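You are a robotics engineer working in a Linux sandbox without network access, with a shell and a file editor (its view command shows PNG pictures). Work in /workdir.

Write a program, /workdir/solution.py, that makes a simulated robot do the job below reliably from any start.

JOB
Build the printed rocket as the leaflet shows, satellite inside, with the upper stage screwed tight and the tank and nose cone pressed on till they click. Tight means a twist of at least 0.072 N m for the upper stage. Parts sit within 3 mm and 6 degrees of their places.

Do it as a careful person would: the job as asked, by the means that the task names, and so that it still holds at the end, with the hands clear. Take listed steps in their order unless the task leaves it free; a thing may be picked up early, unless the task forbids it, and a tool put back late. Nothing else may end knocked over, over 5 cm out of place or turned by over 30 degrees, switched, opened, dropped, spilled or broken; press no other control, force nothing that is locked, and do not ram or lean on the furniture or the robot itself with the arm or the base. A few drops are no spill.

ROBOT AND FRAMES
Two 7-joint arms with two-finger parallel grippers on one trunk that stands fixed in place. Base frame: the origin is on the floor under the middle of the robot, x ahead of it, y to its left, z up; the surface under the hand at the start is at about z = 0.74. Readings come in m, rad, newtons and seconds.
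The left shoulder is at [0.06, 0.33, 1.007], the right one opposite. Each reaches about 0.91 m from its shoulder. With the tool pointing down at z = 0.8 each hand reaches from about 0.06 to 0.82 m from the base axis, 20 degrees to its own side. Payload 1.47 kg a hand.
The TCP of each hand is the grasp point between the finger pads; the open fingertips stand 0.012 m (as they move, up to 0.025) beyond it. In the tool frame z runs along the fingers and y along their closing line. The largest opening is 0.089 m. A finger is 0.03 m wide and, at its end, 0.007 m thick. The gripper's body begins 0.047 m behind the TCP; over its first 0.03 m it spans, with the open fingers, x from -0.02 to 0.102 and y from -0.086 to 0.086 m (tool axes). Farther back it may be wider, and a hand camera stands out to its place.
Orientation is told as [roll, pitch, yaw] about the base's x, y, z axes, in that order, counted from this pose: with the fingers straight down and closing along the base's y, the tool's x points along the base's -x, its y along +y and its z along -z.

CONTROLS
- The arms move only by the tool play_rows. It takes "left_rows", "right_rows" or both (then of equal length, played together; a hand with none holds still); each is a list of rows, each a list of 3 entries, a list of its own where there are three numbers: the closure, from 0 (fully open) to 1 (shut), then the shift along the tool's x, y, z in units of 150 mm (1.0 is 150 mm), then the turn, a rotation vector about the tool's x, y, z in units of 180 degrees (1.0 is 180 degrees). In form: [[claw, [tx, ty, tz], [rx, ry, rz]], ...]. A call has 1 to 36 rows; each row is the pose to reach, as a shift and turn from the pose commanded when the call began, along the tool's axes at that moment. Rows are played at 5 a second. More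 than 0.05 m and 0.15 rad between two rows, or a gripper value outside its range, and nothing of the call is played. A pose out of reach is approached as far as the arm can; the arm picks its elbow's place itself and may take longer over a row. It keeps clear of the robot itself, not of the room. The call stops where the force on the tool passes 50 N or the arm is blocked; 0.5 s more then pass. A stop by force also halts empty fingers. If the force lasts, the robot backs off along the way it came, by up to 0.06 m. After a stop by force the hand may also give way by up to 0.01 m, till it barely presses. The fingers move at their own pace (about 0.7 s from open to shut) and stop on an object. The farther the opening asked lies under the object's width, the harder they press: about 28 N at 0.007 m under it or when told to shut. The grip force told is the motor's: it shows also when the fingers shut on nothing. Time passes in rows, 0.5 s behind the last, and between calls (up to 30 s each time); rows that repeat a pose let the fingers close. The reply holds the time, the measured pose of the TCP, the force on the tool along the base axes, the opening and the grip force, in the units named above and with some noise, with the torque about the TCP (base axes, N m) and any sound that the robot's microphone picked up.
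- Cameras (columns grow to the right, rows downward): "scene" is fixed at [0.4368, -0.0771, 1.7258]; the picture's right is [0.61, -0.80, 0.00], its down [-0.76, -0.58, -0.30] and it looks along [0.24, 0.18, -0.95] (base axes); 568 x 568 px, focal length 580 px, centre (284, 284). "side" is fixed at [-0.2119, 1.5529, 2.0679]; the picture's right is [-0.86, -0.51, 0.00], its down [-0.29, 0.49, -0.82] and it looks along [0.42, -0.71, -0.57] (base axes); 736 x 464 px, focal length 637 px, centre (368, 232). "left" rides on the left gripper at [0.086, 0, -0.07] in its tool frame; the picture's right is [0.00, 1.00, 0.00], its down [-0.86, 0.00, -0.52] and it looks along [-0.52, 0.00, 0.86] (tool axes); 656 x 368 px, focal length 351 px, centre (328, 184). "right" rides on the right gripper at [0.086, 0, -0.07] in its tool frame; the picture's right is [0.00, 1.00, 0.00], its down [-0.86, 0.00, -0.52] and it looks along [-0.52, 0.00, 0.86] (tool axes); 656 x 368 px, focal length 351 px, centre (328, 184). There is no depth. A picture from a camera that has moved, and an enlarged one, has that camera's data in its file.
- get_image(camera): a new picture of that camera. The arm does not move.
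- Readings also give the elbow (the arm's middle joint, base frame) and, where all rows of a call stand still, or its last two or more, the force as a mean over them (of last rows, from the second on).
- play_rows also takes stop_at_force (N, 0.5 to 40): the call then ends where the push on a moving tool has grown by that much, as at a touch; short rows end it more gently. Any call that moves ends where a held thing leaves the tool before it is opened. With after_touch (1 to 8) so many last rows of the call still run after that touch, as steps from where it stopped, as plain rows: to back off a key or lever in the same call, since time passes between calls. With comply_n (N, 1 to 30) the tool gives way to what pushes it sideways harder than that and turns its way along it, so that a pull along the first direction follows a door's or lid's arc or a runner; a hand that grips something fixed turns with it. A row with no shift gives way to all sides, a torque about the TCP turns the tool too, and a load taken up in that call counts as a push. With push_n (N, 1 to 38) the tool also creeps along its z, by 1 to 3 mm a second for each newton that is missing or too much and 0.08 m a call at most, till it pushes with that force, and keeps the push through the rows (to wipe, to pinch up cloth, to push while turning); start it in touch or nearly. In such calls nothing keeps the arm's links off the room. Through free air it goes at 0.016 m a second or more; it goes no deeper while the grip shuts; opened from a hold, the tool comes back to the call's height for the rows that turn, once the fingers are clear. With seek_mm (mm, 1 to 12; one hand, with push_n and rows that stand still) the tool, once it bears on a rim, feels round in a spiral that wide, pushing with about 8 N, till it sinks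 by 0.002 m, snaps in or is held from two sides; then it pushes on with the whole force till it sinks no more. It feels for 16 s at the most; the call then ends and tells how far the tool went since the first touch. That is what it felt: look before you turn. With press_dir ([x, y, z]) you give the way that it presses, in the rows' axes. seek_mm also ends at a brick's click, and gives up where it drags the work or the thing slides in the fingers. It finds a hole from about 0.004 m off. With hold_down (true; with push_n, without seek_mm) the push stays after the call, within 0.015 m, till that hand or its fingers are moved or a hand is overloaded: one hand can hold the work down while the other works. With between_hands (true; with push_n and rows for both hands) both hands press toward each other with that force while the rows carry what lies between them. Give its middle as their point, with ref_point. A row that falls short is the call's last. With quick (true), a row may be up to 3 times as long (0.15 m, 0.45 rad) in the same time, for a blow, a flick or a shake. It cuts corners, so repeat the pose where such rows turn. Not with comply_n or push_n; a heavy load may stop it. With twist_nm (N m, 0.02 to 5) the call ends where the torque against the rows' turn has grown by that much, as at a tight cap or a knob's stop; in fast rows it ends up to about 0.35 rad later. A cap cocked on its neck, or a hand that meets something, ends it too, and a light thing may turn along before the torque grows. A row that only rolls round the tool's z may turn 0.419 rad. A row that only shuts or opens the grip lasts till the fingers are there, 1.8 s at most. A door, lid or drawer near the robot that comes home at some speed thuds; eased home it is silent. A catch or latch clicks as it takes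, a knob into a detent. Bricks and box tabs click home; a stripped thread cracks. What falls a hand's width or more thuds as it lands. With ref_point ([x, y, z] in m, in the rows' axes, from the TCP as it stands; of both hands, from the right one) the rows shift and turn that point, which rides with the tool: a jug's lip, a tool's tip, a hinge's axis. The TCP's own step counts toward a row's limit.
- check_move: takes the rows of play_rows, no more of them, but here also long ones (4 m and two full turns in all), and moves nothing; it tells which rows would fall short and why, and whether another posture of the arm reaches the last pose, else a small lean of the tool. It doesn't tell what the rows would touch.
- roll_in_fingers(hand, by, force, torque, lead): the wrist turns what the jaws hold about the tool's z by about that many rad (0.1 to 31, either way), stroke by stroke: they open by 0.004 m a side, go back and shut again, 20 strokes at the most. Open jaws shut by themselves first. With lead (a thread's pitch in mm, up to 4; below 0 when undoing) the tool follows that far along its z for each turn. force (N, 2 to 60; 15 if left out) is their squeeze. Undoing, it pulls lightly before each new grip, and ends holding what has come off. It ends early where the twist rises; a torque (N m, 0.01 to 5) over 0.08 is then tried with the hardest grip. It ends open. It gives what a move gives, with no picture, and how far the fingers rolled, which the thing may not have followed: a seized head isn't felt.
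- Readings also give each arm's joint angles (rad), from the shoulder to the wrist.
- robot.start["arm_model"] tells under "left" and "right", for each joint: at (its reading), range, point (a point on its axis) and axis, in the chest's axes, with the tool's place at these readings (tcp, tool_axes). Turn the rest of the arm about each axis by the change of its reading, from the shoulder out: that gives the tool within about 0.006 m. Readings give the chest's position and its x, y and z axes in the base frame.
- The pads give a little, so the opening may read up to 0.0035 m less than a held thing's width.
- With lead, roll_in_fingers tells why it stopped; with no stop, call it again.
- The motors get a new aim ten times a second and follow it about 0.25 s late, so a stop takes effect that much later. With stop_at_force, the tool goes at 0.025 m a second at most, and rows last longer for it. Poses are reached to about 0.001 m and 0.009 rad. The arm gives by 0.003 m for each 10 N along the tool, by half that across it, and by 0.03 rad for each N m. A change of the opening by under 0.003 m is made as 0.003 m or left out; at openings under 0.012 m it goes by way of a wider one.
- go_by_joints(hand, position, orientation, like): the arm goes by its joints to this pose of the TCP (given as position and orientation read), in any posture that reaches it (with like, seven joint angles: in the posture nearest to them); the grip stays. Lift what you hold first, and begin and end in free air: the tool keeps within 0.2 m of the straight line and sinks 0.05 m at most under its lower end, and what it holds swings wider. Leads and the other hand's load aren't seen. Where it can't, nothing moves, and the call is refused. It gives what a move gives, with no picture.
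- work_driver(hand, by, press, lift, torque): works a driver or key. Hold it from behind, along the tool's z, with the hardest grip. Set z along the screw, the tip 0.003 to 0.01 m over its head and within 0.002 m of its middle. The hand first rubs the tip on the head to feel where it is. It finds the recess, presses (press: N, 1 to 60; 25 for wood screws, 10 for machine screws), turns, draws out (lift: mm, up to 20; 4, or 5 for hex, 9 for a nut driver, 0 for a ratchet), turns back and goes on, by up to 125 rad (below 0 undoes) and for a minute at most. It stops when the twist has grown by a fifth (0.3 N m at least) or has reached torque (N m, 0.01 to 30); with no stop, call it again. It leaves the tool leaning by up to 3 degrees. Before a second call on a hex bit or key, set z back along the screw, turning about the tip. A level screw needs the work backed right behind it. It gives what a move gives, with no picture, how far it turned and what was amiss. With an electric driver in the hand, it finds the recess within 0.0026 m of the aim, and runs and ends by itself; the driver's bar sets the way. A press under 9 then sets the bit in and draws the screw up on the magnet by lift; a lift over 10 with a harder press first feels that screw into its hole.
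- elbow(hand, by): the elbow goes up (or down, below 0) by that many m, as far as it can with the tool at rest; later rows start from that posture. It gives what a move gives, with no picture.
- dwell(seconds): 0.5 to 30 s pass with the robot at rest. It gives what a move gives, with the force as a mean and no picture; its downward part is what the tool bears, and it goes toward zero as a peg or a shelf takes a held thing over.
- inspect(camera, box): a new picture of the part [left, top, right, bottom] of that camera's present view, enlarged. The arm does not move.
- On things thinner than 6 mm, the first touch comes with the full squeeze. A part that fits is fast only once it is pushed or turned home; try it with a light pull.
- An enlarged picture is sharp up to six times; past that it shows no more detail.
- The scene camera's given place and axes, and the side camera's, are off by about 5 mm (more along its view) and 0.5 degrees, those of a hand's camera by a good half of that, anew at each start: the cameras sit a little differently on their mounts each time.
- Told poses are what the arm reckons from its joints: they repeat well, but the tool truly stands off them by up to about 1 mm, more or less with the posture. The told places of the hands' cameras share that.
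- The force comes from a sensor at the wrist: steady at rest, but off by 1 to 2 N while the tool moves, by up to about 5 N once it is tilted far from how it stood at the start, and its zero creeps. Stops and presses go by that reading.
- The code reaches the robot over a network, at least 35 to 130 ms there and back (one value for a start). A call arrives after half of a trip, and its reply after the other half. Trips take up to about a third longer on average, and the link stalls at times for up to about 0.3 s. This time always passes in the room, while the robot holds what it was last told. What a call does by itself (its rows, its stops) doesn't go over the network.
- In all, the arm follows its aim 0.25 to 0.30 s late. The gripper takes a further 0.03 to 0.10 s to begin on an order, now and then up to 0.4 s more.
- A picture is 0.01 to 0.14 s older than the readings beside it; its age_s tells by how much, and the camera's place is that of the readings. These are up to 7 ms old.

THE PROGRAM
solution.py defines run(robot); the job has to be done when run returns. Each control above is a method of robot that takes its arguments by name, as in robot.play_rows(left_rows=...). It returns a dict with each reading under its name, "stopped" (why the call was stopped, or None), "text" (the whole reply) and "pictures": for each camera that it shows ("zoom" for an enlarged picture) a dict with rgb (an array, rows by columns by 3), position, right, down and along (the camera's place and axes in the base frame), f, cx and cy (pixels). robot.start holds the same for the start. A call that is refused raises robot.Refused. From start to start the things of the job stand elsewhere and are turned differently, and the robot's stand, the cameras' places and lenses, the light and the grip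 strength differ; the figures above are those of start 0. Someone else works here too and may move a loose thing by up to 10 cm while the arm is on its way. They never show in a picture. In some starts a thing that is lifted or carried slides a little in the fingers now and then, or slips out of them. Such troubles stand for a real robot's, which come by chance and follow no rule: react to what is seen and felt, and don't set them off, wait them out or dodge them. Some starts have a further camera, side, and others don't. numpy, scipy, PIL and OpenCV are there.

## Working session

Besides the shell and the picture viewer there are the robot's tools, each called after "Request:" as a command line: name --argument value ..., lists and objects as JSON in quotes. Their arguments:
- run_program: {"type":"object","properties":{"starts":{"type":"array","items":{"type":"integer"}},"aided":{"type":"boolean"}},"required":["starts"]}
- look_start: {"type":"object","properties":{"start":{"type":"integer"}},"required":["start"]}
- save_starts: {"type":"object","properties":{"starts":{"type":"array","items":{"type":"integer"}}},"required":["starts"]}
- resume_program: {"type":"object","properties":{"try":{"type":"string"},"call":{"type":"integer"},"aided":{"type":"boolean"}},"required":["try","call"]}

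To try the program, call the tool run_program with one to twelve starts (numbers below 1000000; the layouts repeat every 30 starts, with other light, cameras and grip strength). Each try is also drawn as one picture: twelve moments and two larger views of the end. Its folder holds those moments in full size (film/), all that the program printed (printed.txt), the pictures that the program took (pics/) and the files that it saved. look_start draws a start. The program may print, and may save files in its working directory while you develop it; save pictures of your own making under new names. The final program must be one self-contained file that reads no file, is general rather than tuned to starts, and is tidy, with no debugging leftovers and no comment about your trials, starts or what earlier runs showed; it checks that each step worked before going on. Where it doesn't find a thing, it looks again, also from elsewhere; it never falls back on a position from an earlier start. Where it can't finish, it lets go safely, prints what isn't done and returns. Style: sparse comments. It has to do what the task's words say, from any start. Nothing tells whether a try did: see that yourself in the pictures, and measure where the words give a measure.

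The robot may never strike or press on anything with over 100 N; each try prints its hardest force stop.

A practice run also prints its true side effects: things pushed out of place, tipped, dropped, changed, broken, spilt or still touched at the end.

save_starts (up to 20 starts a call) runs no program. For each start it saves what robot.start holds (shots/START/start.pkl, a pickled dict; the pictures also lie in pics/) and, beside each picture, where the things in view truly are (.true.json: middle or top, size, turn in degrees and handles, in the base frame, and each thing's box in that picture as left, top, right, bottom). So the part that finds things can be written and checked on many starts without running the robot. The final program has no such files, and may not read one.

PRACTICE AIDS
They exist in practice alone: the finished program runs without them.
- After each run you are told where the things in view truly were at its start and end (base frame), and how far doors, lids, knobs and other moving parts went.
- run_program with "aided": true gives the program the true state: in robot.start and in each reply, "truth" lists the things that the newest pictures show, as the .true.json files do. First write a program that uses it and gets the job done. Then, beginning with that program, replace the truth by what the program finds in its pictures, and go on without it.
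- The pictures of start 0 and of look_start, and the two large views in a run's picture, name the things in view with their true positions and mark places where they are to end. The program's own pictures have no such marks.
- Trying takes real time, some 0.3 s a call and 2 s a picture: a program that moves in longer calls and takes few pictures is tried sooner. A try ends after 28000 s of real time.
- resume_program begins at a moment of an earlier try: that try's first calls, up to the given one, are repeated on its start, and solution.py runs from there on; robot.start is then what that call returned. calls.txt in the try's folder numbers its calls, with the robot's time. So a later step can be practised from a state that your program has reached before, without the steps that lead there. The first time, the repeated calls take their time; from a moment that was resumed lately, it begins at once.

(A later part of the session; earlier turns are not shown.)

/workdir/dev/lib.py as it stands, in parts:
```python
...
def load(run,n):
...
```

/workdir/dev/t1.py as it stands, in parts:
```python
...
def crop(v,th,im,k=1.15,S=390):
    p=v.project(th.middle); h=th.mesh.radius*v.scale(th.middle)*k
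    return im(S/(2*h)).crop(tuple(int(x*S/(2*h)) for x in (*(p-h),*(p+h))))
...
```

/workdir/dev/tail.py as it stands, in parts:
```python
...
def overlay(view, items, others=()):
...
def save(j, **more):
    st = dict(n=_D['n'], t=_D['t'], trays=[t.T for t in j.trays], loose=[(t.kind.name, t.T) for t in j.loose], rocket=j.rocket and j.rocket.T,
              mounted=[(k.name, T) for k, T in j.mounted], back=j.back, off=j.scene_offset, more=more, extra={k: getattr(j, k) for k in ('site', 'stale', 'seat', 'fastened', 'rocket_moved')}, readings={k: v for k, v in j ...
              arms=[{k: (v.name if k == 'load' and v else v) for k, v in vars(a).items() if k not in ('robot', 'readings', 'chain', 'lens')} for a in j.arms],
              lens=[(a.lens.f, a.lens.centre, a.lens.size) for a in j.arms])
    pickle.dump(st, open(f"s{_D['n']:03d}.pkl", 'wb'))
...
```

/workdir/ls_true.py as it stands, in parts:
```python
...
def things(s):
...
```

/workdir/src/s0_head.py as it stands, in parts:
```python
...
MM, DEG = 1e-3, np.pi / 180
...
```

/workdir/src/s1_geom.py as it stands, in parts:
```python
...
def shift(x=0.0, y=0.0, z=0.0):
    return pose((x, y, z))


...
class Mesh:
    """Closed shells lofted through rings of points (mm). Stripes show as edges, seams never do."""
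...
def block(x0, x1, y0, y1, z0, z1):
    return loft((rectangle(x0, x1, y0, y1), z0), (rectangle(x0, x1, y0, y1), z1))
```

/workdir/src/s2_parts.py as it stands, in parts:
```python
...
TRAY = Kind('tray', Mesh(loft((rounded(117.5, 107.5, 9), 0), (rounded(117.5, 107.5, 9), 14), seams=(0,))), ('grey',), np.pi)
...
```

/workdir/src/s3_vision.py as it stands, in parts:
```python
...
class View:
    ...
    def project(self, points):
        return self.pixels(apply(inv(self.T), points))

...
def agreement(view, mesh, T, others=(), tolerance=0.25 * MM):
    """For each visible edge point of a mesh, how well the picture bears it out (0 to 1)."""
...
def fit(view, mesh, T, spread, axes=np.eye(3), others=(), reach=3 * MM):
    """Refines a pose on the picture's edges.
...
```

```bash
cd /workdir && cat src/s8_job.py src/s9_run.py; cat dev/xd.py
```

```text
# ---------------------------------------------------------------- the job

TIGHT = 0.072
TRIES = 8


class Job(Hands):
    def __init__(self, robot):
        super().__init__(robot)
        self.seat, self.fastened, self.rocket_moved = None, False, False

    # ------------------------------------------------------------ the stand

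    def prepare(self):
        self.survey()
        self.locate_stand()
        if norm(self.rocket.T[:3, 3] - self.site) > 0.05:
            self.draw_stand_near()
        for arm in sorted(self.arms, key=lambda arm: arm.parked):
            if not arm.calibrated:
                self.calibrate(arm)
        self.park_both()
        seen = Thing(STAND, self.rocket.T)
        if self.refind(self.scene(self.scene(), seen.middle, 0.15), seen, 0.04, level=4):
            self.correct_scene(self.rocket.middle - seen.middle)

    def correct_scene(self, error):
        """Shifts the scene camera, and all that it has found, by its error as seen on the stand."""
        if norm(error) < 0.04:
            error = error * (1, 1, 0)
            self.scene_offset += error
            self.back += error[0]
            for thing in self.trays + self.loose:
                thing.T = pose(error) @ thing.T

    def locate_stand(self):
        """Measures the stand with a hand's camera, after searching for it if the scene camera saw none."""
        for place in [self.site + (x, y, 0) for y, x in product((0, 0.2, -0.2), (0.2, 0))] if self.rocket is None else ():
            views = self.views_of(place, 0.35)
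            while self.rocket is None and (view := next(views, None)):
                self.rocket = next(iter(detect(view, {STAND: 1}, (0.25, self.back, -0.55, 0.55), lambda point: TABLE)), None)
        if self.rocket is None:
            raise Setback('found no stand')
        rough = self.rocket.middle
        if not any(self.refind(view, self.rocket, 0.045, level=4) for view in self.views_of(rough, 0.22, 1)):
            self.lose(self.rocket)
            raise Setback('the stand is no longer where it was')
        self.correct_scene(self.rocket.middle - rough)

    def draw_stand_near(self):
        """Sets the stand where both hands reach it from above, turned so that the wrist can face every slot."""
        arm = self.pick(self.rocket, lambda arm, G, width: True)
        yaw = bearing(self.site - self.arms[0].chain.shoulder) / DEG
        points = [self.site + (x, y, 0) for x, y in product((0, -0.04), (0, 0.04, -0.04, 0.08, -0.08))]
        self.rocket = self.set_down(arm, points, (yaw - 90, yaw + 90))

    def calibrate(self, arm):
        """Finds where the hand's camera really sits, by looking at the stand from three sides."""
        self.park(self.other(arm))
        views, sightings = [], []
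        top = self.rocket.T[:3, 3] + EZ * 0.135
        outward = bearing(top - arm.chain.shoulder) + np.pi
        postures = [next(arm.chain.postures(pose(top) @ turn(EZ, outward + a) @ DOWN)) for a in (-1.75, 0, 1.75)]
        if arm.width < 0.07:
            arm.set_width(OPEN)
        for q in sorted(postures, key=lambda q: -np.sign(arm.joints[6]) * q[6]):
            self.travel(arm, q)
            views.append(arm.look())
            if not self.refind(views[-1], self.rocket, 0.015, level=5):
                self.lose(self.rocket)
                raise Setback('the stand is no longer where it was')
            sightings.append(self.rocket.T)
        arm.correction, arm.calibrated = mount_error(views, sightings), True
        self.rocket.T = upright(views[-1].T @ arm.correction @ inv(views[-1].T) @ sightings[-1])

    def relocate_rocket(self):
        for arm in self.arms:
            if not arm.parked:
                arm.rise(0.1)
                self.park(arm)
        yaws = range(-44, 45, 4)
        self.refind(self.scene(self.scene(), self.rocket.middle, 0.25), self.rocket, 0.13, 3, yaws)
        if not any(self.refind(view, self.rocket, 0.13, 1, yaws) for view in self.views_of(self.rocket.middle, 0.32)):
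            raise Setback('found no rocket')
        self.rocket_moved = False

    # ------------------------------------------------------------ one part

    def fetch(self, step):
        """Gets the step's part into a hand that can set it in its place; returns the arm."""
        places, space = [self.rocket.T @ seat for seat in step.seats], Space([self.rocket], 9)

        def usable(arm, G, width):
            return G[2, 2] < -0.7 and any(self.reachable_places(arm, G, width, places, hover_over(step), space))

        arm = next((arm for arm in self.arms if arm.load), None)
        if arm is None:
            if step.kind in self.missing():
                self.search(step.kind)
            parts = [t for t in self.loose if t.kind is step.kind]
            if not parts:
                raise Setback(f'found no {step.kind.name}')
            arm = self.pick(min(parts, key=lambda t: norm(t.middle - self.rocket.middle)), usable)
        return arm if usable(arm, arm.grasp, arm.grip_width) else self.pass_over(arm, usable)

    def measure_rocket(self, view):
        mesh, others = self.rocket.mesh, self.around(self.rocket)
        T = fit(view, mesh, upright(self.rocket.T), (3, 3, 0.5, 0.15, 0.15, 2), others=others, reach=3 * MM)
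        if agreement(view, mesh, T, others).mean() > 0.5:
            self.rocket.T = T
        elif not self.refind(view, self.rocket, 0.015, yaws=range(-12, 13, 4)):
            self.rocket_moved = True
            raise Setback('the rocket is no longer where it was')

    def sight(self, arm, step):
        """Measures the load and the rocket in one picture, so that the camera's errors cancel."""
        mouth = apply(self.rocket.T @ self.seat, (0, 0, step.entry * MM))
        view = arm.look((arm.held.middle + mouth) / 2, 0.05)
        self.measure_load(arm, view)
        self.measure_rocket(view)

    def height(self, arm):
        """How far the load stands above its seat, in mm."""
        return (inv(self.rocket.T @ self.seat) @ arm.held.T)[2, 3] / MM

    def align(self, arm, offset):
        return arm.glide(self.rocket.T @ self.seat @ offset @ arm.grasp, step=3 * MM, stop_at_force=3)

    def feel_down(self, arm, step, force):
        """Lowers the load toward its place; tells whether it came to bear on something."""
        return bool(arm.rise((step.rest - 6 - self.height(arm)) * MM, step=MM, stop_at_force=force)['stopped'])

    def withdraw(self, arm, step):
        arm.rise((step.clear + 10 - self.height(arm)) * MM, step=4 * MM, stop_at_force=9)

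    def insert(self, arm, step):
        """Lowers the load into its place, feeling round for the opening where it bears on the rim."""
        for _ in range(3):
            self.sight(arm, step)
            if apart(arm.held.T, self.rocket.T @ self.seat)[1] > 4 * DEG:
                self.carry(arm, [self.rocket.T @ self.seat], hover_over(step))
                self.sight(arm, step)
            for height in sorted({step.clear, step.entry}, reverse=True):
                self.align(arm, shift(z=(height + 4) * MM))
            bears = self.feel_down(arm, step, 3)
            if self.height(arm) > max(step.entry - 7, step.rest + 2):
                arm.glide(arm.aim, rest=2, push_n=5, seek_mm=3, press_dir=list(-arm.T[2, :3]))
            if step.rest + 2 < self.height(arm) < step.entry - 7:
                bears = self.feel_down(arm, step, 8)
            if bears and abs(self.height(arm) - step.rest) < 4.5:
                return
            self.withdraw(arm, step)
        raise Setback(f'the {step.kind.name} does not go in')

    def press(self, arm, step):
        """Pushes harder each time until the part clicks, or is fast against a light pull."""
        for force in (14, 21, 28, 35):
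            if not arm.clicked:
                arm.rise(-(force * 0.4 + 5) * MM, step=MM, stop_at_force=force)
        if not arm.clicked and not arm.rise(6 * MM, step=0.5 * MM, stop_at_force=4)['stopped']:
            self.withdraw(arm, step)
            raise Setback(f'the {step.kind.name} does not click')

    def screw(self, arm):
        """Rolls the upper stage down its thread until the twist is twice what tight asks for."""
        arm.load = None
        for _ in range(3):
            reply = arm.call('roll_in_fingers', hand=arm.name, by=5 * np.pi, force=15, torque=2 * TIGHT, lead=3)
            arm.aim, arm.claw = arm.T, 1 - arm.width / OPEN
            if 'twist' in (reply['stopped'] or ''):
                return
        self.release(arm)
        raise Setback('the upper stage does not tighten')

    def see_on_seat(self, view, part, step):
        """Brings a part's pose up to date if a picture shows it in its place, or stuck on the way there."""
        self.measure_rocket(view)
        place, others, seen = self.rocket.T @ self.seat, self.around(part), []
        for height, spread in product(range(0, step.entry + 3, 4), ((0.7, 0.7, 1.5, 1, 1, 2.5), (2, 2, 3, 10, 10, 3))):
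            T = fit(view, part.mesh, shift(z=height * MM) @ place, spread, others=others)
            seen.append((agreement(view, part.mesh, T, others).mean() - 0.05 * bool(seen), T))
            if seen[0][0] > 0.65:
                break
        quality, T = max(seen, key=lambda pair: pair[0])
        if quality > 0.45:
            part.T, part.quality = T, quality
        return quality > 0.45

    def in_place(self, step, arm=None):
        """Looks whether the part sits in its place, from other sides too if it does not seem to."""
        part = Thing(step.kind, self.rocket.T @ self.seat)
        self.loose.append(part)
        try:
            for view in chain([arm.look(part.middle, 0.06)] if arm else [], self.views_of(part.middle, 0.2)):
                if self.see_on_seat(view, part, step) and (self.fastened or not step.rest):
                    error = inv(self.rocket.T @ self.seat) @ part.T
                    if norm(apply(error, part.mesh.middle) - part.mesh.middle) < 2.5 * MM and error[2, 2] > np.cos(5 * DEG):
                        part.quality = 0
                        return True
            return False
        finally:
            if not part.quality:
                self.lose(part)

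    def mount(self, step):
        if self.rocket_moved:
            self.relocate_rocket()
        if not (self.seat is not None and step.kind in self.missing() and self.in_place(step)):
            arm = self.fetch(step)
            self.seat, self.fastened, arm.clicked = None, False, False
            place = self.carry(arm, [self.rocket.T @ seat for seat in step.seats], hover_over(step))
            self.seat = inv(self.rocket.T) @ place
            self.insert(arm, step)
            if step.kind is UPPER:
                self.screw(arm)
            elif step.rest:
                self.press(arm, step)
            self.fastened = True
            self.release(arm)
            if not self.in_place(step, arm):
                raise Setback(f'the {step.kind.name} does not sit in its place')
        self.mounted.append((step.kind, self.seat))
        self.rocket.mesh, self.seat = self.rocket.mesh.joined(step.kind.mesh, self.seat), None

    # ------------------------------------------------------------ the whole

    def recover(self, put_down):
        """Backs the hands away from whatever they are close to."""
        self.stale = True
        for arm in self.arms:
            arm.load = arm.load if arm.holding else None
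            if not arm.parked and self.space(arm).gap(arm, arm.joints, arm.width) < 5 * MM:
                arm.glide(arm.T @ shift(z=-0.04), step=5 * MM, stop_at_force=9)
        for arm in self.arms:
            if arm.load and (put_down or arm.load is STAND):
                self.put_aside(arm)

    def persist(self, task, *arguments):
        """Tries a task until it works; a part that fails twice running is put down and taken anew."""
        for attempt in range(TRIES):
            try:
                if attempt:
                    self.recover(put_down=attempt % 3 == 2)
                task(*arguments)
                return True
            except Setback as setback:
                print(f'Setback: {setback}.')
        return False

    def leave(self):
        self.recover(put_down=True)
        self.park_both()
def run(robot):
    job = Job(robot)
    if job.persist(job.prepare):
        all(job.persist(job.mount, step) for step in STEPS)
    job.persist(job.leave)
    left = [step.kind.name for step in STEPS[len(job.mounted):]]
    print(f'Not done: {", ".join(left)}.' if left else 'The rocket is built.')
# stress: lets go of some parts on the way to the rocket
_carry = Job.carry
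def carry(self, arm, places, hover):
    if 'rng' not in _D:
        _D['rng'] = np.random.default_rng(int(abs(arm.robot.start['left_position'][0]) * 1e4) + SEED)
        _D['drop'] = list(_D['rng'].choice(DROPS, NDROP, replace=False))
        log('will drop', _D['drop'])
    if arm.load.name in _D['drop'] and norm(arm.T[:2, 3] - self.rocket.T[:2, 3]) > 0.1:
        _D['drop'].remove(arm.load.name)
        self.park(self.other(arm))
        options = list(self.reachable_places(arm, arm.grasp, arm.grip_width, places, hover, self.space(arm)))
        _, place, q = min(options, key=lambda option: option[0])
        path = [arm.joints] + route(arm, q, self.space(arm))
        k = int(np.argmax([norm(b - a) for a, b in zip(path, path[1:])]))
        for p in path[1:k + 1]: arm.swing_to(p)
        f = _D['rng'].uniform(0.1, 0.7)
        arm.swing_to(path[k] * (1 - f) + path[k + 1] * f)
        log('DROP', arm.load.name, show(arm.held.T))
        arm.set_width(arm.width + 0.012)
        arm.load = None
        raise Setback('dropped on purpose')
    return _carry(self, arm, places, hover)
Job.carry = carry
SEED, NDROP, DROPS = 0, 3, ['tank', 'booster', 'collar', 'upper stage', 'satellite', 'nose cone']
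```

```bash
cd /workdir && cat dev/off.py dev/lib.py dev/t_sock.py dev/t_plan2.py; cat sm.sh tr.sh; cat dev/tail.py; ls runs | tail -20
```

```text
"""restore a saved job state offline"""
from lib import *
import base64, lib
def job(path):
    st = pickle.load(open(path,'rb'))
    class R: pass
    robot=R()
    pics = {n: dict(position=np.zeros(3), right=EX, down=EY, along=EZ, f=f, cx=c[0] + .5, cy=c[1] + .5, rgb=np.zeros((*sz[::-1], 3))) for n, (f, c, sz) in zip(('left', 'right'), st['lens'])}
    robot.start = {**st['readings'], 'pictures': pics}
    j = Job(robot)
    j.trays = [Thing(TRAY, T) for T in st['trays']]; j.loose = [Thing(KINDS[k], T) for k, T in st['loose']]
    j.mounted = [(KINDS[k], T) for k, T in st['mounted']]; j.back, j.scene_offset = st['back'], st['off']
    if st['rocket'] is not None:
        j.rocket = Thing(STAND, st['rocket'])
        for k, T in j.mounted: j.rocket.mesh = j.rocket.mesh.joined(k.mesh, T)
    for a, d in zip(j.arms, st['arms']):
        vars(a).update(d); a.load = a.load and KINDS[a.load]
    return j
import glob,sys,os,pickle
sys.path.insert(0,'/workdir')
for _f in sorted(glob.glob('/workdir/src/s*.py')):
    if os.path.basename(_f)[1]<=os.environ.get('UPTO','9'): exec(compile(open(_f).read(),_f,'exec'))
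from mont import mont
from PIL import Image
np.set_printoptions(precision=3,suppress=True,linewidth=200)
def overlay(view,items,up=1,others=(),crop=None):
    im=np.ascontiguousarray((255*np.clip((view.rgb-4)/255*1.2,0,1)**.7).astype('uint8'))
    im=cv2.resize(im,None,fx=up,fy=up,interpolation=cv2.INTER_CUBIC)
    for it in items:
        mesh,T=it[:2]
        pts,n,_=view.outline(mesh,T,45,others)
        if not len(pts): continue
        px=view.project(apply(T,pts)); slack=max(.7,.25*MM*view.scale(apply(T,mesh.middle)))
        off,clear=view.edges(px,n,slack)
        for p,o,c in zip(px,off,clear):
            cv2.circle(im,tuple(np.round(((p+.5)*up-.5)*16).astype(int)),9,(0,255,0) if abs(o)<slack and c>.2 else (255,0,255),-1,cv2.LINE_AA,4)
        if len(it)>2: cv2.putText(im,it[2],tuple((px.mean(0)*up).astype(int)),0,.4,(0,255,255))
    return Image.fromarray(im)
def rectify(v,T,ax,a,b,res=.1):
    A,B=np.meshgrid(np.arange(*a,res),np.arange(*b,res)); P=np.zeros(A.shape+(3,)); P[...,ax[0]]=A*MM; P[...,ax[1]]=B*MM
    im=cv2.remap(v.rgb,v.project(apply(T,P)).astype(np.float32),None,cv2.INTER_CUBIC); im=np.ascontiguousarray((255*np.clip(im/255.,0,1)**.6).astype('uint8'))
    for x in range(int(a[0]),int(a[1]),5):
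        u=int((x-a[0])/res); cv2.line(im,(u,0),(u,1000),(0,120,255),1); cv2.putText(im,str(x),(u,12),0,.35,(255,255,255))
    for x in range(int(b[0]),int(b[1]),5):
        u=int((x-b[0])/res); cv2.line(im,(0,u),(1000,u),(0,120,255),1); cv2.putText(im,str(x),(0,u),0,.35,(255,255,255))
    return Image.fromarray(im)
def show(T):
    return f"{np.round(T[:3,3]*1e3,2)} {np.round(Rotation.from_matrix(T[:3,:3]).as_euler('ZYZ' if T[2,2]<.99 else 'xyz',degrees=True),2)}"
KINDS={k.name:k for k in [STAND,TRAY,*KIT]} if 'KIT' in globals() else {}
def load(run,n):
    import glob as _g
    d=pickle.load(open(_g.glob(f'/workdir/runs/{run}/v{n:03d}.pkl')[0],'rb'))
    v=View(d['picture'],*d['args'])
    arm=min(d['arms'],key=lambda a:norm(a[0][:3,3]-v.T[:3,3]))
    if norm(arm[0][:3,3]-v.T[:3,3])<.2: v.blockers=[(finger_mesh(round(arm[1]/MM)),arm[0])]
    v.arm=arm; v.things=[Thing(KINDS[k],T) for k,T in d['things']]
    return v
from off import *
def sock(x,y,hx=5.5,hy=9,h=12): return [block(x-hx,x-2.3,y-hy,y+hy,4,h),block(x+2.3,x+hx,y-hy,y+hy,4,h)]
M=Mesh(*[b for x in (-62,22) for y in (-49,41) for b in sock(x,y)],*[Shell([r+(x,y,0) for r in lathe([(13.5,4),(13.5,12),(10.5,12),(10.5,4.1)],n=24).rings]) for x in (79.8,) for y in (-45,45)])
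T=shift(.625,.325,.74); ims=[]
for n in (193,195,217):
    v=load('027_start19',n); U=fit(v,TRAY.mesh,T,(3,3,.5,.2,.2,1)); print(show(U))
    for p in ((.563,.276,.744),(.705,.28,.744)):
        c=v.project(np.array(p)).astype(int)*6
        ims.append(overlay(v,[(M,U)],up=6).crop((c[0]-200,c[1]-200,c[0]+200,c[1]+200)))
W=Image.new('RGB',(1200,800))
for i,im in enumerate(ims): W.paste(im,(i//2*400,i%2*400))
W.save('../v/a.png')
"""offline: plan every pick (and pass) on the true layouts"""
from t_plan import *
for s in map(int,sys.argv[1:]):
    d=pickle.load(open(f'shots/{s}/start.pkl','rb')); r=R(); r.start=d
    j=Job(r); W=world(s)
    j.trays=[t for t in W if t.kind is TRAY]; j.loose=[t for t in W if t.kind in KIT]
    fins=[t.middle[0] for t in W if t.kind is FIN] or [t.middle[0]+.024 for t in W if t.kind is SATELLITE]
    front=min(fins)-.058; j.back=front+.235; j.site[0]=np.clip(front-.115,.39,.47)
    j.rocket=Thing(STAND,pose(j.site)@turn(EZ,bearing(j.site-j.arms[0].chain.shoulder)-np.pi/2))
    for a in j.arms: a.parked=True
    row=[]; t0=time.time()
    for step in STEPS:
        places, space = [j.rocket.T @ seat for seat in step.seats], Space([j.rocket], 9)
        def usable(arm, G, width):
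            return G[2, 2] < -0.7 and any(j.reachable_places(arm, G, width, places, hover_over(step), space))
        parts=[t for t in j.loose if t.kind is step.kind]
        if parts:
            th=min(parts,key=lambda t: norm(t.middle-j.rocket.middle)); t1=time.time()
            try:
                arm,g,q=j.plan_pick(j.nearer_arm(th.middle),th,usable)
                T=th.T@g.G
                row.append(f'{step.kind.name[:3]}{"L" if th.tilt>.5 else ""}{arm.name[0]}:{angle_between(T[:3,2],-EZ)/DEG:.0f}')
                if th.tilt>.5:
                    qq=j.plan_pass(arm,th.kind,g.G,g.hold.width*MM,usable); row[-1]+=f'@{np.round(arm.chain.forward(qq)[0][:3,3]-j.site,2)}{time.time()-t1:.0f}s'
            except Setback as e: row.append(f'{step.kind.name}:NONE')
            j.lose(th)
        j.rocket.mesh=j.rocket.mesh.joined(step.kind.mesh,step.seats[0])
    print(s,*row,round(time.time()-t0,1))
#!/bin/bash
# sm.sh RUNPREFIX : compact summary of runs
for d in /workdir/runs/$1*; do echo "== $(basename $d): $(grep -c snap $d/log.txt) snaps, $(grep -o 'fingers rolled: [0-9.]*' $d/log.txt | tr '\n' ' ')"
grep MOUNTED $d/log.txt | sed 's/.*MOUNTED //; s/^\(...\)[a-z ]*/\1 /; s/ -> / >/' | tr '\n' '|'; echo
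grep -E '!!|refind failed|left the tool|stopped in' $d/log.txt | grep -v snap | cut -c1-130; done
#!/bin/bash
# tr.sh RUN FROM TO : compact trace between call numbers
awk -v a=$2 -v b=$3 '{n=$1; gsub(/[][]/,"",n); if (n ~ /^[0-9]+$/) {c=n+0} if (c>=a && c<=b && n ~ /^[0-9]+$/) print}' /workdir/runs/$1/trace.txt | sed "s/ q\[[^]]*\]//; s/'stop_at_force'/saf/; s/  */ /g; s/stopped in row/STOP/; s/(left hand): //; s/(right hand): //; s/the force on the tool changed.*//" | cut -c1-${4:-190}
# ---- debug tail
import pickle, time, functools, os
from PIL import Image
np.set_printoptions(precision=2, suppress=True, linewidth=220)
_D = dict(n=0, t=0.0, v=0, view=None, job=None)
def show(T):
    return f"{np.round(T[:3,3]*1e3,1)}{np.round(Rotation.from_matrix(T[:3,:3]).as_euler('ZYZ' if abs(T[2,2])<.97 else 'xyz',degrees=True),1)}"
def log(*a): print(f"[{_D['n']} {_D['t']:.0f}s]", *a, file=open('log.txt', 'a'))
def trace(*a): print(f"[{_D['n']}]", *a, file=open('trace.txt', 'a'))
def overlay(view, items, others=()):
    im = np.ascontiguousarray((255*np.clip((view.rgb-4)/255*1.2,0,1)**.7).astype('uint8'))
    for it in items:
        mesh, T = it[:2]
        pts, n, _ = view.outline(mesh, T, 35, others)
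        if not len(pts): continue
        px = view.project(apply(T, pts)); slack = max(.7, .25*MM*view.scale(apply(T, mesh.middle)))
        off, clear = view.edges(px, n, slack)
        for p, o, c in zip(px, off, clear):
            cv2.circle(im, tuple(np.round(p*16).astype(int)), 7, (0,255,0) if abs(o)<slack and c>.2 else (255,0,255), -1, cv2.LINE_AA, 4)
        if len(it) > 2: cv2.putText(im, it[2], tuple(px.mean(0).astype(int)), 0, .4, (0,255,255))
    return im
def note(view, items, others=()):
    if not hasattr(view, 'items'): view.items = []
    view.items += items
    Image.fromarray(overlay(view, view.items, others)).save(f'o{view.id:03d}.png')
_call = Arm.call
def call(self, control, **k):
    r = _call(self, control, **k)
    _D['n'] += 1
    _D['t'] = r.get('time', _D['t'])
    extra = [l for l in r['text'].split('\n') if l.strip() and not l.startswith(('time', 'left_', 'right_', 'chest')) and 'joints allow' not in l]
    if control not in ('get_image', 'inspect'):
        o = {a: b for a, b in k.items() if 'rows' not in a and a not in ('position', 'orientation', 'like', 'hand')}
        extra = [e for e in extra if e != r['stopped']]
        line = f"    {_D['n']} {_D['t']:.1f} {self.name[0]} {control[:4]} {o or ''} {show(self.T @ DOWN)} w{self.width*1e3:.1f} F{self.reading('ft_force')} q{self.joints} {(r['stopped'] or '')[:90]} {extra or ''}"
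        open('trace.txt', 'a').write(line + '\n')
        if (extra and not any('first touch' in e for e in extra)) or (r['stopped'] and 'as much as was asked' not in r['stopped'] and 'sank and bears' not in r['stopped']): log('   ', control, (r['stopped'] or '')[:150], str(extra)[:300])
    return r
Arm.call = call
_vinit = View.__init__
def vinit(self, picture, *a, **k):
    _vinit(self, picture, *a, **k)
    self.id = _D['n']; _D['view'] = self
    j = _D['job']
    if j: pickle.dump(dict(picture=dict(picture), args=a[:1], arms=[(x.T, x.width, x.load and x.load.name, x.grasp) for x in j.arms], things=[(t.kind.name, t.T) for t in j.trays + j.things], mounted=[(k.name, T) for k, T in j.mounted]), open(f'v{self.id:03d}.pkl', 'wb'))
View.__init__ = vinit
_jinit = Job.__init__
def jinit(self, robot):
    _jinit(self, robot); _D['job'] = self
Job.__init__ = jinit
_identify, _detect = identify, detect
def identify(view, kind, *a):
    r = _identify(view, kind, *a); _D.setdefault('sc', []).append(f'{kind.name[:3]}{r[0]:.2f}'); return r
def detect(view, *a):
    t = time.process_time(); _D['sc'] = []; r = _detect(view, *a)
    log('detect', f'{time.process_time()-t:.1f}s', *[f'{x.kind.name[:3]}{x.quality:.2f}' for x in r]); open('trace.txt', 'a').write(' '.join(_D['sc']) + '\n')
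    for x in r: open('trace.txt', 'a').write(f'      {x.kind.name} {x.quality:.2f} {np.round(x.middle*1e3,1)} {show(x.T)}\n')
    note(view, [(x.mesh, x.T, x.kind.name[:3]) for x in r]); return r
_refind = Job.refind
def refind(self, view, thing, *a, **k):
    m, T = thing.middle, thing.T
    r = _refind(self, view, thing, *a, **k)
    trace('refind', thing.kind.name, r and f'{thing.quality:.2f} moved {(thing.middle-m)*1e3} {apart(T,thing.T)[1]/DEG:.1f} {show(thing.T)}')
    if not r: log('refind failed', thing.kind.name)
    note(view, [(thing.mesh, thing.T)], self.around(thing)); return r
Job.refind = refind
_ml = Job.measure_load
def measure_load(self, arm, view, *a, **k):
    G = arm.grasp; r = _ml(self, arm, view, *a, **k); d = to_twist(inv(arm.grasp) @ G)
    trace('load', arm.load.name, f'{r:.2f}', 'slid', (apply(inv(arm.grasp), arm.load.mesh.middle) - apply(inv(G), arm.load.mesh.middle))*1e3, d[3:]/DEG)
    note(view, [(arm.held.mesh, arm.held.T)], self.around(arm.held)); return r
Job.measure_load = measure_load
_me = mount_error
def mount_error(*a):
    r = _me(*a); t = to_twist(r); log('mount', t[:3]*1e3, t[3:]/DEG, *[show(v.T @ r @ inv(v.T) @ T) for v, T in zip(*a)]); return r

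KINDS = {k.name: k for k in [STAND, TRAY, *KIT]}
def save(j, **more):
    st = dict(n=_D['n'], t=_D['t'], trays=[t.T for t in j.trays], loose=[(t.kind.name, t.T) for t in j.loose], rocket=j.rocket and j.rocket.T,
              mounted=[(k.name, T) for k, T in j.mounted], back=j.back, off=j.scene_offset, more=more, extra={k: getattr(j, k) for k in ('site', 'stale', 'seat', 'fastened', 'rocket_moved')}, readings={k: v for k, v in j.arms[0].readings.items() if k not in ('pictures', 'truth')},
              arms=[{k: (v.name if k == 'load' and v else v) for k, v in vars(a).items() if k not in ('robot', 'readings', 'chain', 'lens')} for a in j.arms],
              lens=[(a.lens.f, a.lens.centre, a.lens.size) for a in j.arms])
    pickle.dump(st, open(f"s{_D['n']:03d}.pkl", 'wb'))
def restore(robot):
    import base64
    st = pickle.loads(base64.b64decode(STATE))
    pics = {n: dict(position=np.zeros(3), right=EX, down=EY, along=EZ, f=f, cx=c[0] + .5, cy=c[1] + .5, rgb=np.zeros((*sz[::-1], 3))) for n, (f, c, sz) in zip(('left', 'right'), st['lens'])}
    robot.start = {**st['readings'], 'pictures': pics}
    j = Job(robot); _D['n'], _D['t'] = st['n'], st['t']
    j.trays = [Thing(TRAY, T) for T in st['trays']]; j.loose = [Thing(KINDS[k], T) for k, T in st['loose']]
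    j.mounted = [(KINDS[k], T) for k, T in st['mounted']]; j.back, j.scene_offset = st['back'], st['off']
    if st['rocket'] is not None:
        j.rocket = Thing(STAND, st['rocket'])
        for k, T in j.mounted: j.rocket.mesh = j.rocket.mesh.joined(k.mesh, T)
    for a, d in zip(j.arms, st['arms']):
        vars(a).update(d); a.load = a.load and KINDS[a.load]
    vars(j).update(st.get('extra', {}))
    return j, st['more']
_mr = Job.measure_rocket
def measure_rocket(self, view):
    T = self.rocket.T
    try: _mr(self, view)
    finally:
        o = self.around(self.rocket)
        trace('rocket', f'{agreement(view, self.rocket.mesh, self.rocket.T, o).mean():.2f}', 'moved', show(inv(T) @ self.rocket.T))
        note(view, [(self.rocket.mesh, self.rocket.T)], o + [(self.rocket.mesh, self.rocket.T)])
Job.measure_rocket = measure_rocket
_sos = Job.see_on_seat
def see_on_seat(self, view, part, step):
    r = _sos(self, view, part, step)
    e = inv(self.rocket.T @ self.seat) @ part.T
    log('seat', part.kind.name, r, f'{part.quality:.2f}', (apply(e, part.mesh.middle) - part.mesh.middle) * 1e3, f'{angle_between(e[:3,2],EZ)/DEG:.1f}')
    note(view, [(part.mesh, part.T)], self.around(part) + [(self.rocket.mesh, self.rocket.T), (part.mesh, part.T)]); return r
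Job.see_on_seat = see_on_seat
_fd = Job.feel_down
def feel_down(self, arm, step, force):
    trace('before', show(inv(self.rocket.T @ self.seat) @ arm.held.T))
    r = _fd(self, arm, step, force)
    trace('felt', r, show(inv(self.rocket.T @ self.seat) @ arm.held.T), 'F', arm.reading('ft_force'))
    _D.setdefault('h', []).append(round(self.height(arm), 1)); return r
Job.feel_down = feel_down
_mount = Job.mount
def mount(self, step):
    save(self); _D['h'] = []
    _mount(self, step)
    log('MOUNTED', step.kind.name, *_D['h'])
Job.mount = mount
_po = Job.pass_over
def pass_over(self, giver, usable):
    save(self); r = _po(self, giver, usable); log('passed', r.load.name, show(r.grasp)); return r
Job.pass_over = pass_over
_grip = Job.grip
def grip(self, arm, thing, grasp):
    trace('grip', thing.kind.name, show(thing.T), 'G', show(grasp.G), f'{grasp.opening*1e3:.0f}')
    if self.other(arm).load and _D['view']: note(_D['view'], [(thing.mesh, thing.T)])
    _grip(self, arm, thing, grasp)
Job.grip = grip
_sinit = Setback.__init__
def sinit(self, *a): _sinit(self, *a); log('!!', str(a[0])[:200])
Setback.__init__ = sinit

_cs = Job.correct_scene
def correct_scene(self, e): log('scene error', e*1e3); _cs(self, e)
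Job.correct_scene = correct_scene
_ins = Job.insert
def insert(self, arm, step):
    _ins(self, arm, step); _D['h'].append(f'-> {self.height(arm):.1f}')
Job.insert = insert
027_start13
027_start14
027_start15
027_start16
027_start18
027_start19
027_start20
027_start22
027_start24
027_start27
027_start28
027_start29
028_start13
028_start14
028_start16
028_start19
028_start20
028_start22
028_start24
028_start28
```

```bash
cd /workdir/dev && cat > t_sock.py <<'E'
from off import *
def sock(x,y,hx=5.5,gap=2.3,hy=11,h=13): return [block(x-hx,x-gap,y-hy,y+hy,4,h),block(x+gap,x+hx,y-hy,y+hy,4,h)]
T=shift(.625,.325,.74); V=[]
for n in (193,195,217):
    v=load('027_start19',n); U=fit(v,TRAY.mesh,T,(3,3,.5,.2,.2,1)); V.append((v,U))
def mesh(p):
    x0,x1,y0,y1,hx,gap,hy,h=p
    return Mesh(*[b for x in (x0,x1) for y in (y0,y1) for b in sock(x,y,hx,gap,hy,h)])
def score(p):
    M=mesh(p); return sum(agreement(v,M,U,tolerance=.7*MM).mean() for v,U in V)/3
p=np.array([-62,22,-58,32,5.5,2.3,11,13.]); best=score(p)
for it in range(3):
    for i in range(8):
        for d in (-3,-2,-1,-.5,.5,1,2,3):
            q=p.copy(); q[i]+=d*(.3 if i in (4,5) else 1)
            s=score(q)
            if s>best+1e-4: best,pb=s,q
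            else: continue
            p=pb
    print(p,best)
M=mesh(p); ims=[]
for v,U in V:
    for pp in ((.563,.27,.744),(.647,.36,.744)):
        c=v.project(np.array(pp)).astype(int)*6
        ims.append(overlay(v,[(M,U)],up=6).crop((c[0]-200,c[1]-200,c[0]+200,c[1]+200)))
W=Image.new('RGB',(1200,800))
for i,im in enumerate(ims): W.paste(im,(i//2*400,i%2*400))
W.save('../v/a.png')
E
rm -f ../v/a.png; time python3 t_sock.py
```

```text
[-63.5  21.5 -59.5  30.5   5.5   2.3  10.5  12. ] 0.6688873028789272
[-63.5  21.5 -59.5  32.    5.5   2.3  10.   12. ] 0.6730276418722055
[-63.5  21.5 -59.5  31.5   5.5   2.3  10.   12.5] 0.678116253055136
real	0m5.343s
user	0m4.326s
sys	0m0.388s
```

View /workdir/v/a.png

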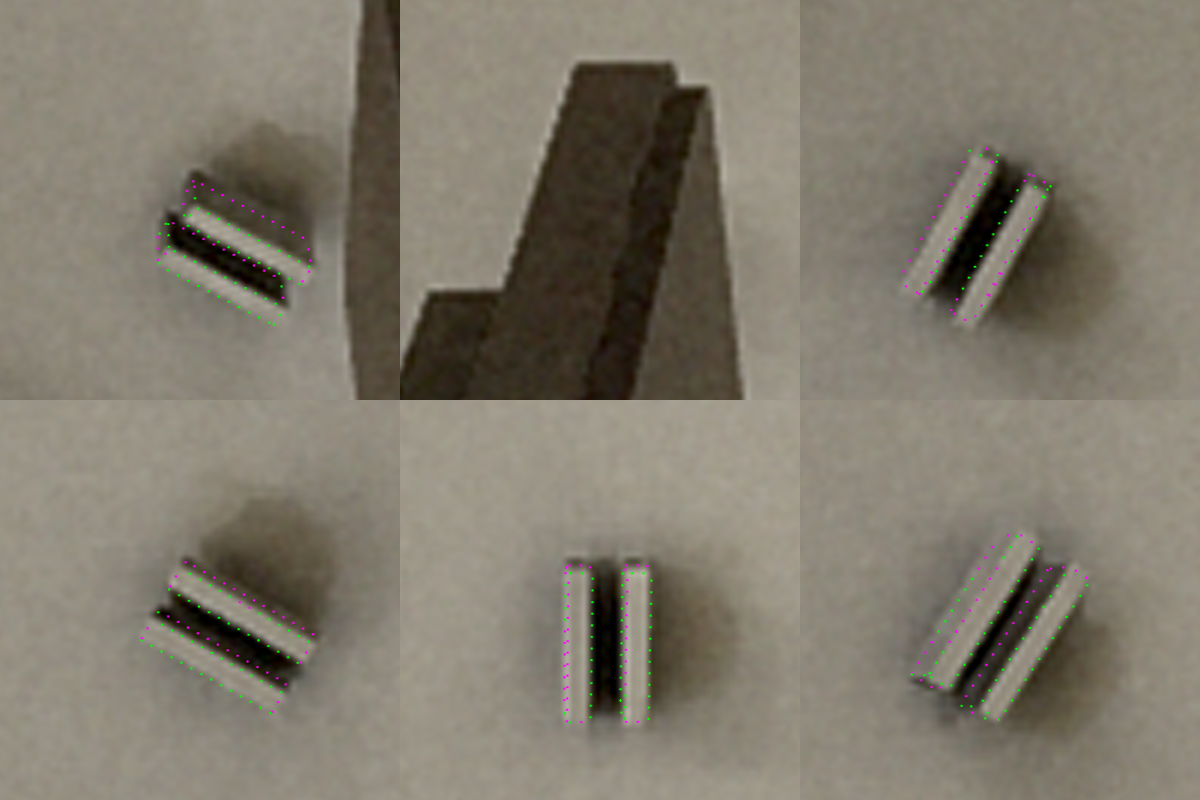

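```bash
cd /workdir && cat dev/t_plan.py | head -40; python3 - <<'E'
import json,glob,numpy as np
d=json.load(open(glob.glob('shots/3/pics/*scene*.true.json')[0]))
print(json.dumps(d)[:2500])
E
```

```text
from lib import *
import time,os
os.chdir('/workdir')
from ls_true import things
NAME={'rocket stand':STAND,'rocket fin':FIN,'rocket booster':BOOSTER,'fuel tank':TANK,'rocket collar':COLLAR,'upper stage':UPPER,'model satellite':SATELLITE,'nose cone':CONE,'fin tray':TRAY,'rocket section tray':TRAY}
class R: pass
def world(s):
    out=[]
    for t in things(s):
        k=NAME.get(t['name'])
        if not k: continue
        yaw=t['yaw']*DEG+(np.pi/2 if k is TRAY else 0)
        T=pose(t['centre'])@turn(EZ,yaw)@turn(EY,t['tilt']*DEG)@pose(-k.mesh.middle)
        out.append(Thing(k,T))
    return out
if __name__=='__main__':
  for s in map(int,sys.argv[1:]):
    d=pickle.load(open(f'shots/{s}/start.pkl','rb')); r=R(); r.start=d
    A={h:Arm(r,d,h) for h in('left','right')}
    W=world(s); back=max([t.middle[0]+.12 for t in W if t.kind is TRAY]+[t.middle[0]+.03 for t in W if t.kind is BOOSTER]+[t.middle[0]+.065 for t in W if t.kind is STAND]+[t.middle[0]+.2 for t in W if t.kind is SATELLITE])
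    row=[]; t0=time.time()
    for k in [STAND,*KIT]:
        for th in sorted([t for t in W if t.kind is k],key=lambda t:t.middle[0]):
            W.remove(th); sp=Space(W,back); arm=A['left' if th.middle[1]>0 else 'right']
            gs=grasps(arm,th,k.holds if th.tilt<.5 else k.passes,sp)
            for i,g in enumerate(gs):
                T=th.T@g.G; q=arm.chain.reaches(T@shift(z=-.06),T,shift(z=.03)@T)
                if q is not None: break
            else: row.append(f'{k.name}:NONE({len(gs)})'); continue
            row.append(f'{k.name[:3]}{"L" if th.tilt>.5 else ""}:{angle_between(T[:3,2],-EZ)/DEG:.0f}/{sp.hand_gaps(T,g.opening)[0]*1e3:.0f}/{q[2]:.1f}')
    print(s,*row,round(time.time()-t0,1))
{"time_s": 0.0, "things": [{"name": "rocket stand", "centre": [0.714, 0.037, 0.783], "size": [0.13, 0.13, 0.086], "yaw": 179.0, "tilt": 0, "foot_top_z": [0.74, 0.826], "box": [246, 203, 331, 283]}, {"name": "rocket fin", "centre": [0.613, 0.317, 0.766], "size": [0.047, 0.008, 0.045], "yaw": -90.0, "tilt": 0, "foot_top_z": [0.744, 0.789], "box": [156, 391, 189, 415]}, {"name": "rocket fin", "centre": [0.697, 0.317, 0.766], "size": [0.047, 0.008, 0.045], "yaw": -90.0, "tilt": 0, "foot_top_z": [0.744, 0.789], "box": [122, 345, 157, 369]}, {"name": "rocket fin", "centre": [0.613, 0.227, 0.766], "size": [0.047, 0.008, 0.045], "yaw": -90.0, "tilt": 0, "foot_top_z": [0.744, 0.789], "box": [209, 354, 240, 378]}, {"name": "rocket fin", "centre": [0.697, 0.227, 0.766], "size": [0.047, 0.008, 0.045], "yaw": -90.0, "tilt": 0, "foot_top_z": [0.744, 0.789], "box": [175, 309, 207, 333]}, {"name": "rocket booster", "centre": [0.75, 0.32, 0.785], "size": [0.03, 0.02, 0.082], "yaw": 0.0, "tilt": 0, "foot_top_z": [0.744, 0.826], "box": [103, 308, 125, 334]}, {"name": "rocket booster",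 "centre": [0.75, 0.23, 0.785], "size": [0.03, 0.02, 0.082], "yaw": 0.0, "tilt": 0, "foot_top_z": [0.744, 0.826], "box": [156, 272, 176, 299]}, {"name": "rocket collar", "centre": [0.739, -0.212, 0.75], "size": [0.048, 0.048, 0.012], "yaw": -90.0, "tilt": 0, "foot_top_z": [0.744, 0.756], "box": [388, 134, 417, 161]}, {"name": "model satellite", "centre": [0.589, -0.163, 0.756], "size": [0.016, 0.016, 0.024], "yaw": -90.0, "tilt": 0, "foot_top_z": [0.744, 0.768], "box": [435, 222, 448, 236]}, {"name": "fuel tank", "centre": [0.735, -0.116, 0.786], "size": [0.048, 0.048, 0.084], "yaw": -85.0, "tilt": 0, "foot_top_z": [0.744, 0.828], "box": [343, 148, 377, 195]}, {"name": "upper stage", "centre": [0.641, -0.131, 0.764], "size": [0.038, 0.038, 0.04], "yaw": 6.0, "tilt": 0, "foot_top_z": [0.744, 0.784], "box": [391, 199, 418, 230]}, {"name": "nose cone", "centre": [0.653, -0.216, 0.773], "size": [0.038, 0.038, 0.059], "yaw": -90.0, "tilt": 0, "foot_top_z": [0.744, 0.803], "box": [427, 163, 455, 195]}, {"name": "rocket section tray", "centre": [0.673, -0.164, 0.747], "size": [0.22, 0.24, 0.014], "yaw": -90.0, "tilt": 0, "foot_top_z": [0.74, 0.754], "box": [308, 104, 482, 286]}]}
```

```bash
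cd /workdir && python3 - <<'E'
from ls_true import things
import numpy as np
for s in range(30):
    T=things(s)
    tr=[t for t in T if t['name']=='fin tray']; st=[t for t in T if t['name']=='rocket section tray']
    f=[t for t in T if t['name']=='rocket fin']; b=[t for t in T if t['name']=='rocket booster']
    c=np.array(tr[0]['centre']) if tr else np.array(f[0]['centre'])
    print(s, [(t['centre'][:2],t['yaw']) for t in tr+st], [(tuple(np.round((np.array(x['centre'])-c)[:2]*1e3).astype(int).tolist()),x['yaw'],x['tilt']) for x in f[:1]+b[:1]], len(f), len(b))
E
```

```text
0 [([0.675, 0.275], -90.0), ([0.679, -0.166], -86.0)] [((-62, 41), -90.0, 0), ((75, 45), 0.0, 0)] 4 2
1 [([0.625, 0.125], -90.0), ([0.625, -0.315], -90.0)] [((-62, 42), -90.0, 0), ((75, 45), 0.0, 0)] 4 2
2 [([0.626, 0.266], -90.0), ([0.611, -0.168], -88.0)] [((-62, 41), -90.0, 0), ((75, 45), 0.0, 0)] 4 2
3 [([0.673, -0.164], -90.0)] [((0, 0), -90.0, 0), ((137, 3), 0.0, 0)] 4 2
4 [([0.625, 0.175], -90.0), ([0.625, -0.265], -90.0)] [((-62, 42), -90.0, 0), ((75, 45), 0.0, 0)] 4 2
5 [([0.675, 0.225], -90.0)] [((-62, 41), -90.0, 0), ((75, 45), 0.0, 0)] 4 2
6 [] [((0, 0), -90.0, 0), ((137, 4), 0.0, 0)] 4 2
7 [] [((0, 0), -89.0, 0), ((137, 6), 1.0, 0)] 4 2
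8 [([0.625, -0.265], -90.0)] [((0, 0), -87.0, 0), ((137, 9), 3.0, 0)] 4 2
9 [([0.679, -0.219], -87.0)] [((0, 0), -90.0, 0), ((137, 4), 0.0, 0)] 4 2
10 [([0.64, 0.27], -90.0), ([0.604, -0.163], -89.0)] [((-62, 41), -90.0, 0), ((75, 45), 0.0, 0)] 4 2
11 [([0.625, 0.225], -90.0), ([0.625, -0.215], -90.0)] [((-62, 42), -90.0, 0), ((75, 45), 0.0, 0)] 4 2
12 [([0.628, 0.18], -91.0), ([0.625, -0.265], -90.0)] [((-61, 42), -91.0, 0), ((76, 44), -1.0, 0)] 4 2
13 [([0.625, 0.175], -90.0), ([0.625, -0.265], -90.0)] [((-62, 42), -90.0, 0), ((75, 45), 0.0, 0)] 4 2
14 [([0.625, 0.275], -90.0), ([0.631, -0.164], -87.0)] [((-62, 42), -90.0, 0), ((75, 45), 0.0, 0)] 4 2
15 [([0.625, 0.175], -90.0), ([0.625, -0.265], -90.0)] [((-62, 42), -90.0, 0), ((75, 45), 0.0, 0)] 4 2
16 [([0.675, 0.275], -90.0)] [((-62, 42), -90.0, 0), ((75, 45), 0.0, 0)] 4 2
17 [([0.625, 0.225], -90.0), ([0.625, -0.215], -90.0)] [((-62, 42), -90.0, 0), ((75, 45), 0.0, 0)] 4 2
18 [([0.625, 0.275], -90.0), ([0.622, -0.163], -91.0)] [((-62, 42), -90.0, 0), ((75, 45), 0.0, 0)] 4 2
19 [([0.625, 0.325], -90.0), ([0.625, -0.115], -90.0)] [((-62, 41), -90.0, 0), ((75, 45), 0.0, 0)] 4 2
20 [([0.625, 0.275], -90.0)] [((-62, 42), -90.0, 0), ((75, 45), 0.0, 0)] 4 2
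21 [([0.678, 0.179], -90.0)] [((-62, 42), -90.0, 0), ((75, 45), 0.0, 0)] 4 2
22 [([0.625, 0.175], -90.0), ([0.625, -0.265], -90.0)] [((-62, 42), -90.0, 0), ((75, 45), 0.0, 0)] 4 2
23 [] [((0, 0), -90.0, 0), ((137, 3), 0.0, 0)] 4 2
24 [([0.625, 0.225], -90.0)] [((-62, 42), -90.0, 0), ((75, 45), 0.0, 0)] 4 2
25 [([0.627, 0.127], -95.0), ([0.625, -0.315], -90.0)] [((-58, 47), -95.0, 0), ((79, 38), -5.0, 0)] 4 2
26 [([0.627, 0.279], -91.0), ([0.625, -0.165], -90.0)] [((-61, 43), -91.0, 0), ((76, 43), -1.0, 0)] 4 2
27 [([0.675, 0.275], -90.0), ([0.675, -0.165], -90.0)] [((-62, 42), -90.0, 0), ((75, 45), 0.0, 0)] 4 2
28 [] [((0, 0), -90.0, 0), ((137, 4), 0.0, 0)] 4 2
29 [([0.625, 0.275], -90.0), ([0.616, -0.164], -93.0)] [((-62, 42), -90.0, 0), ((75, 45), 0.0, 0)] 4 2
```

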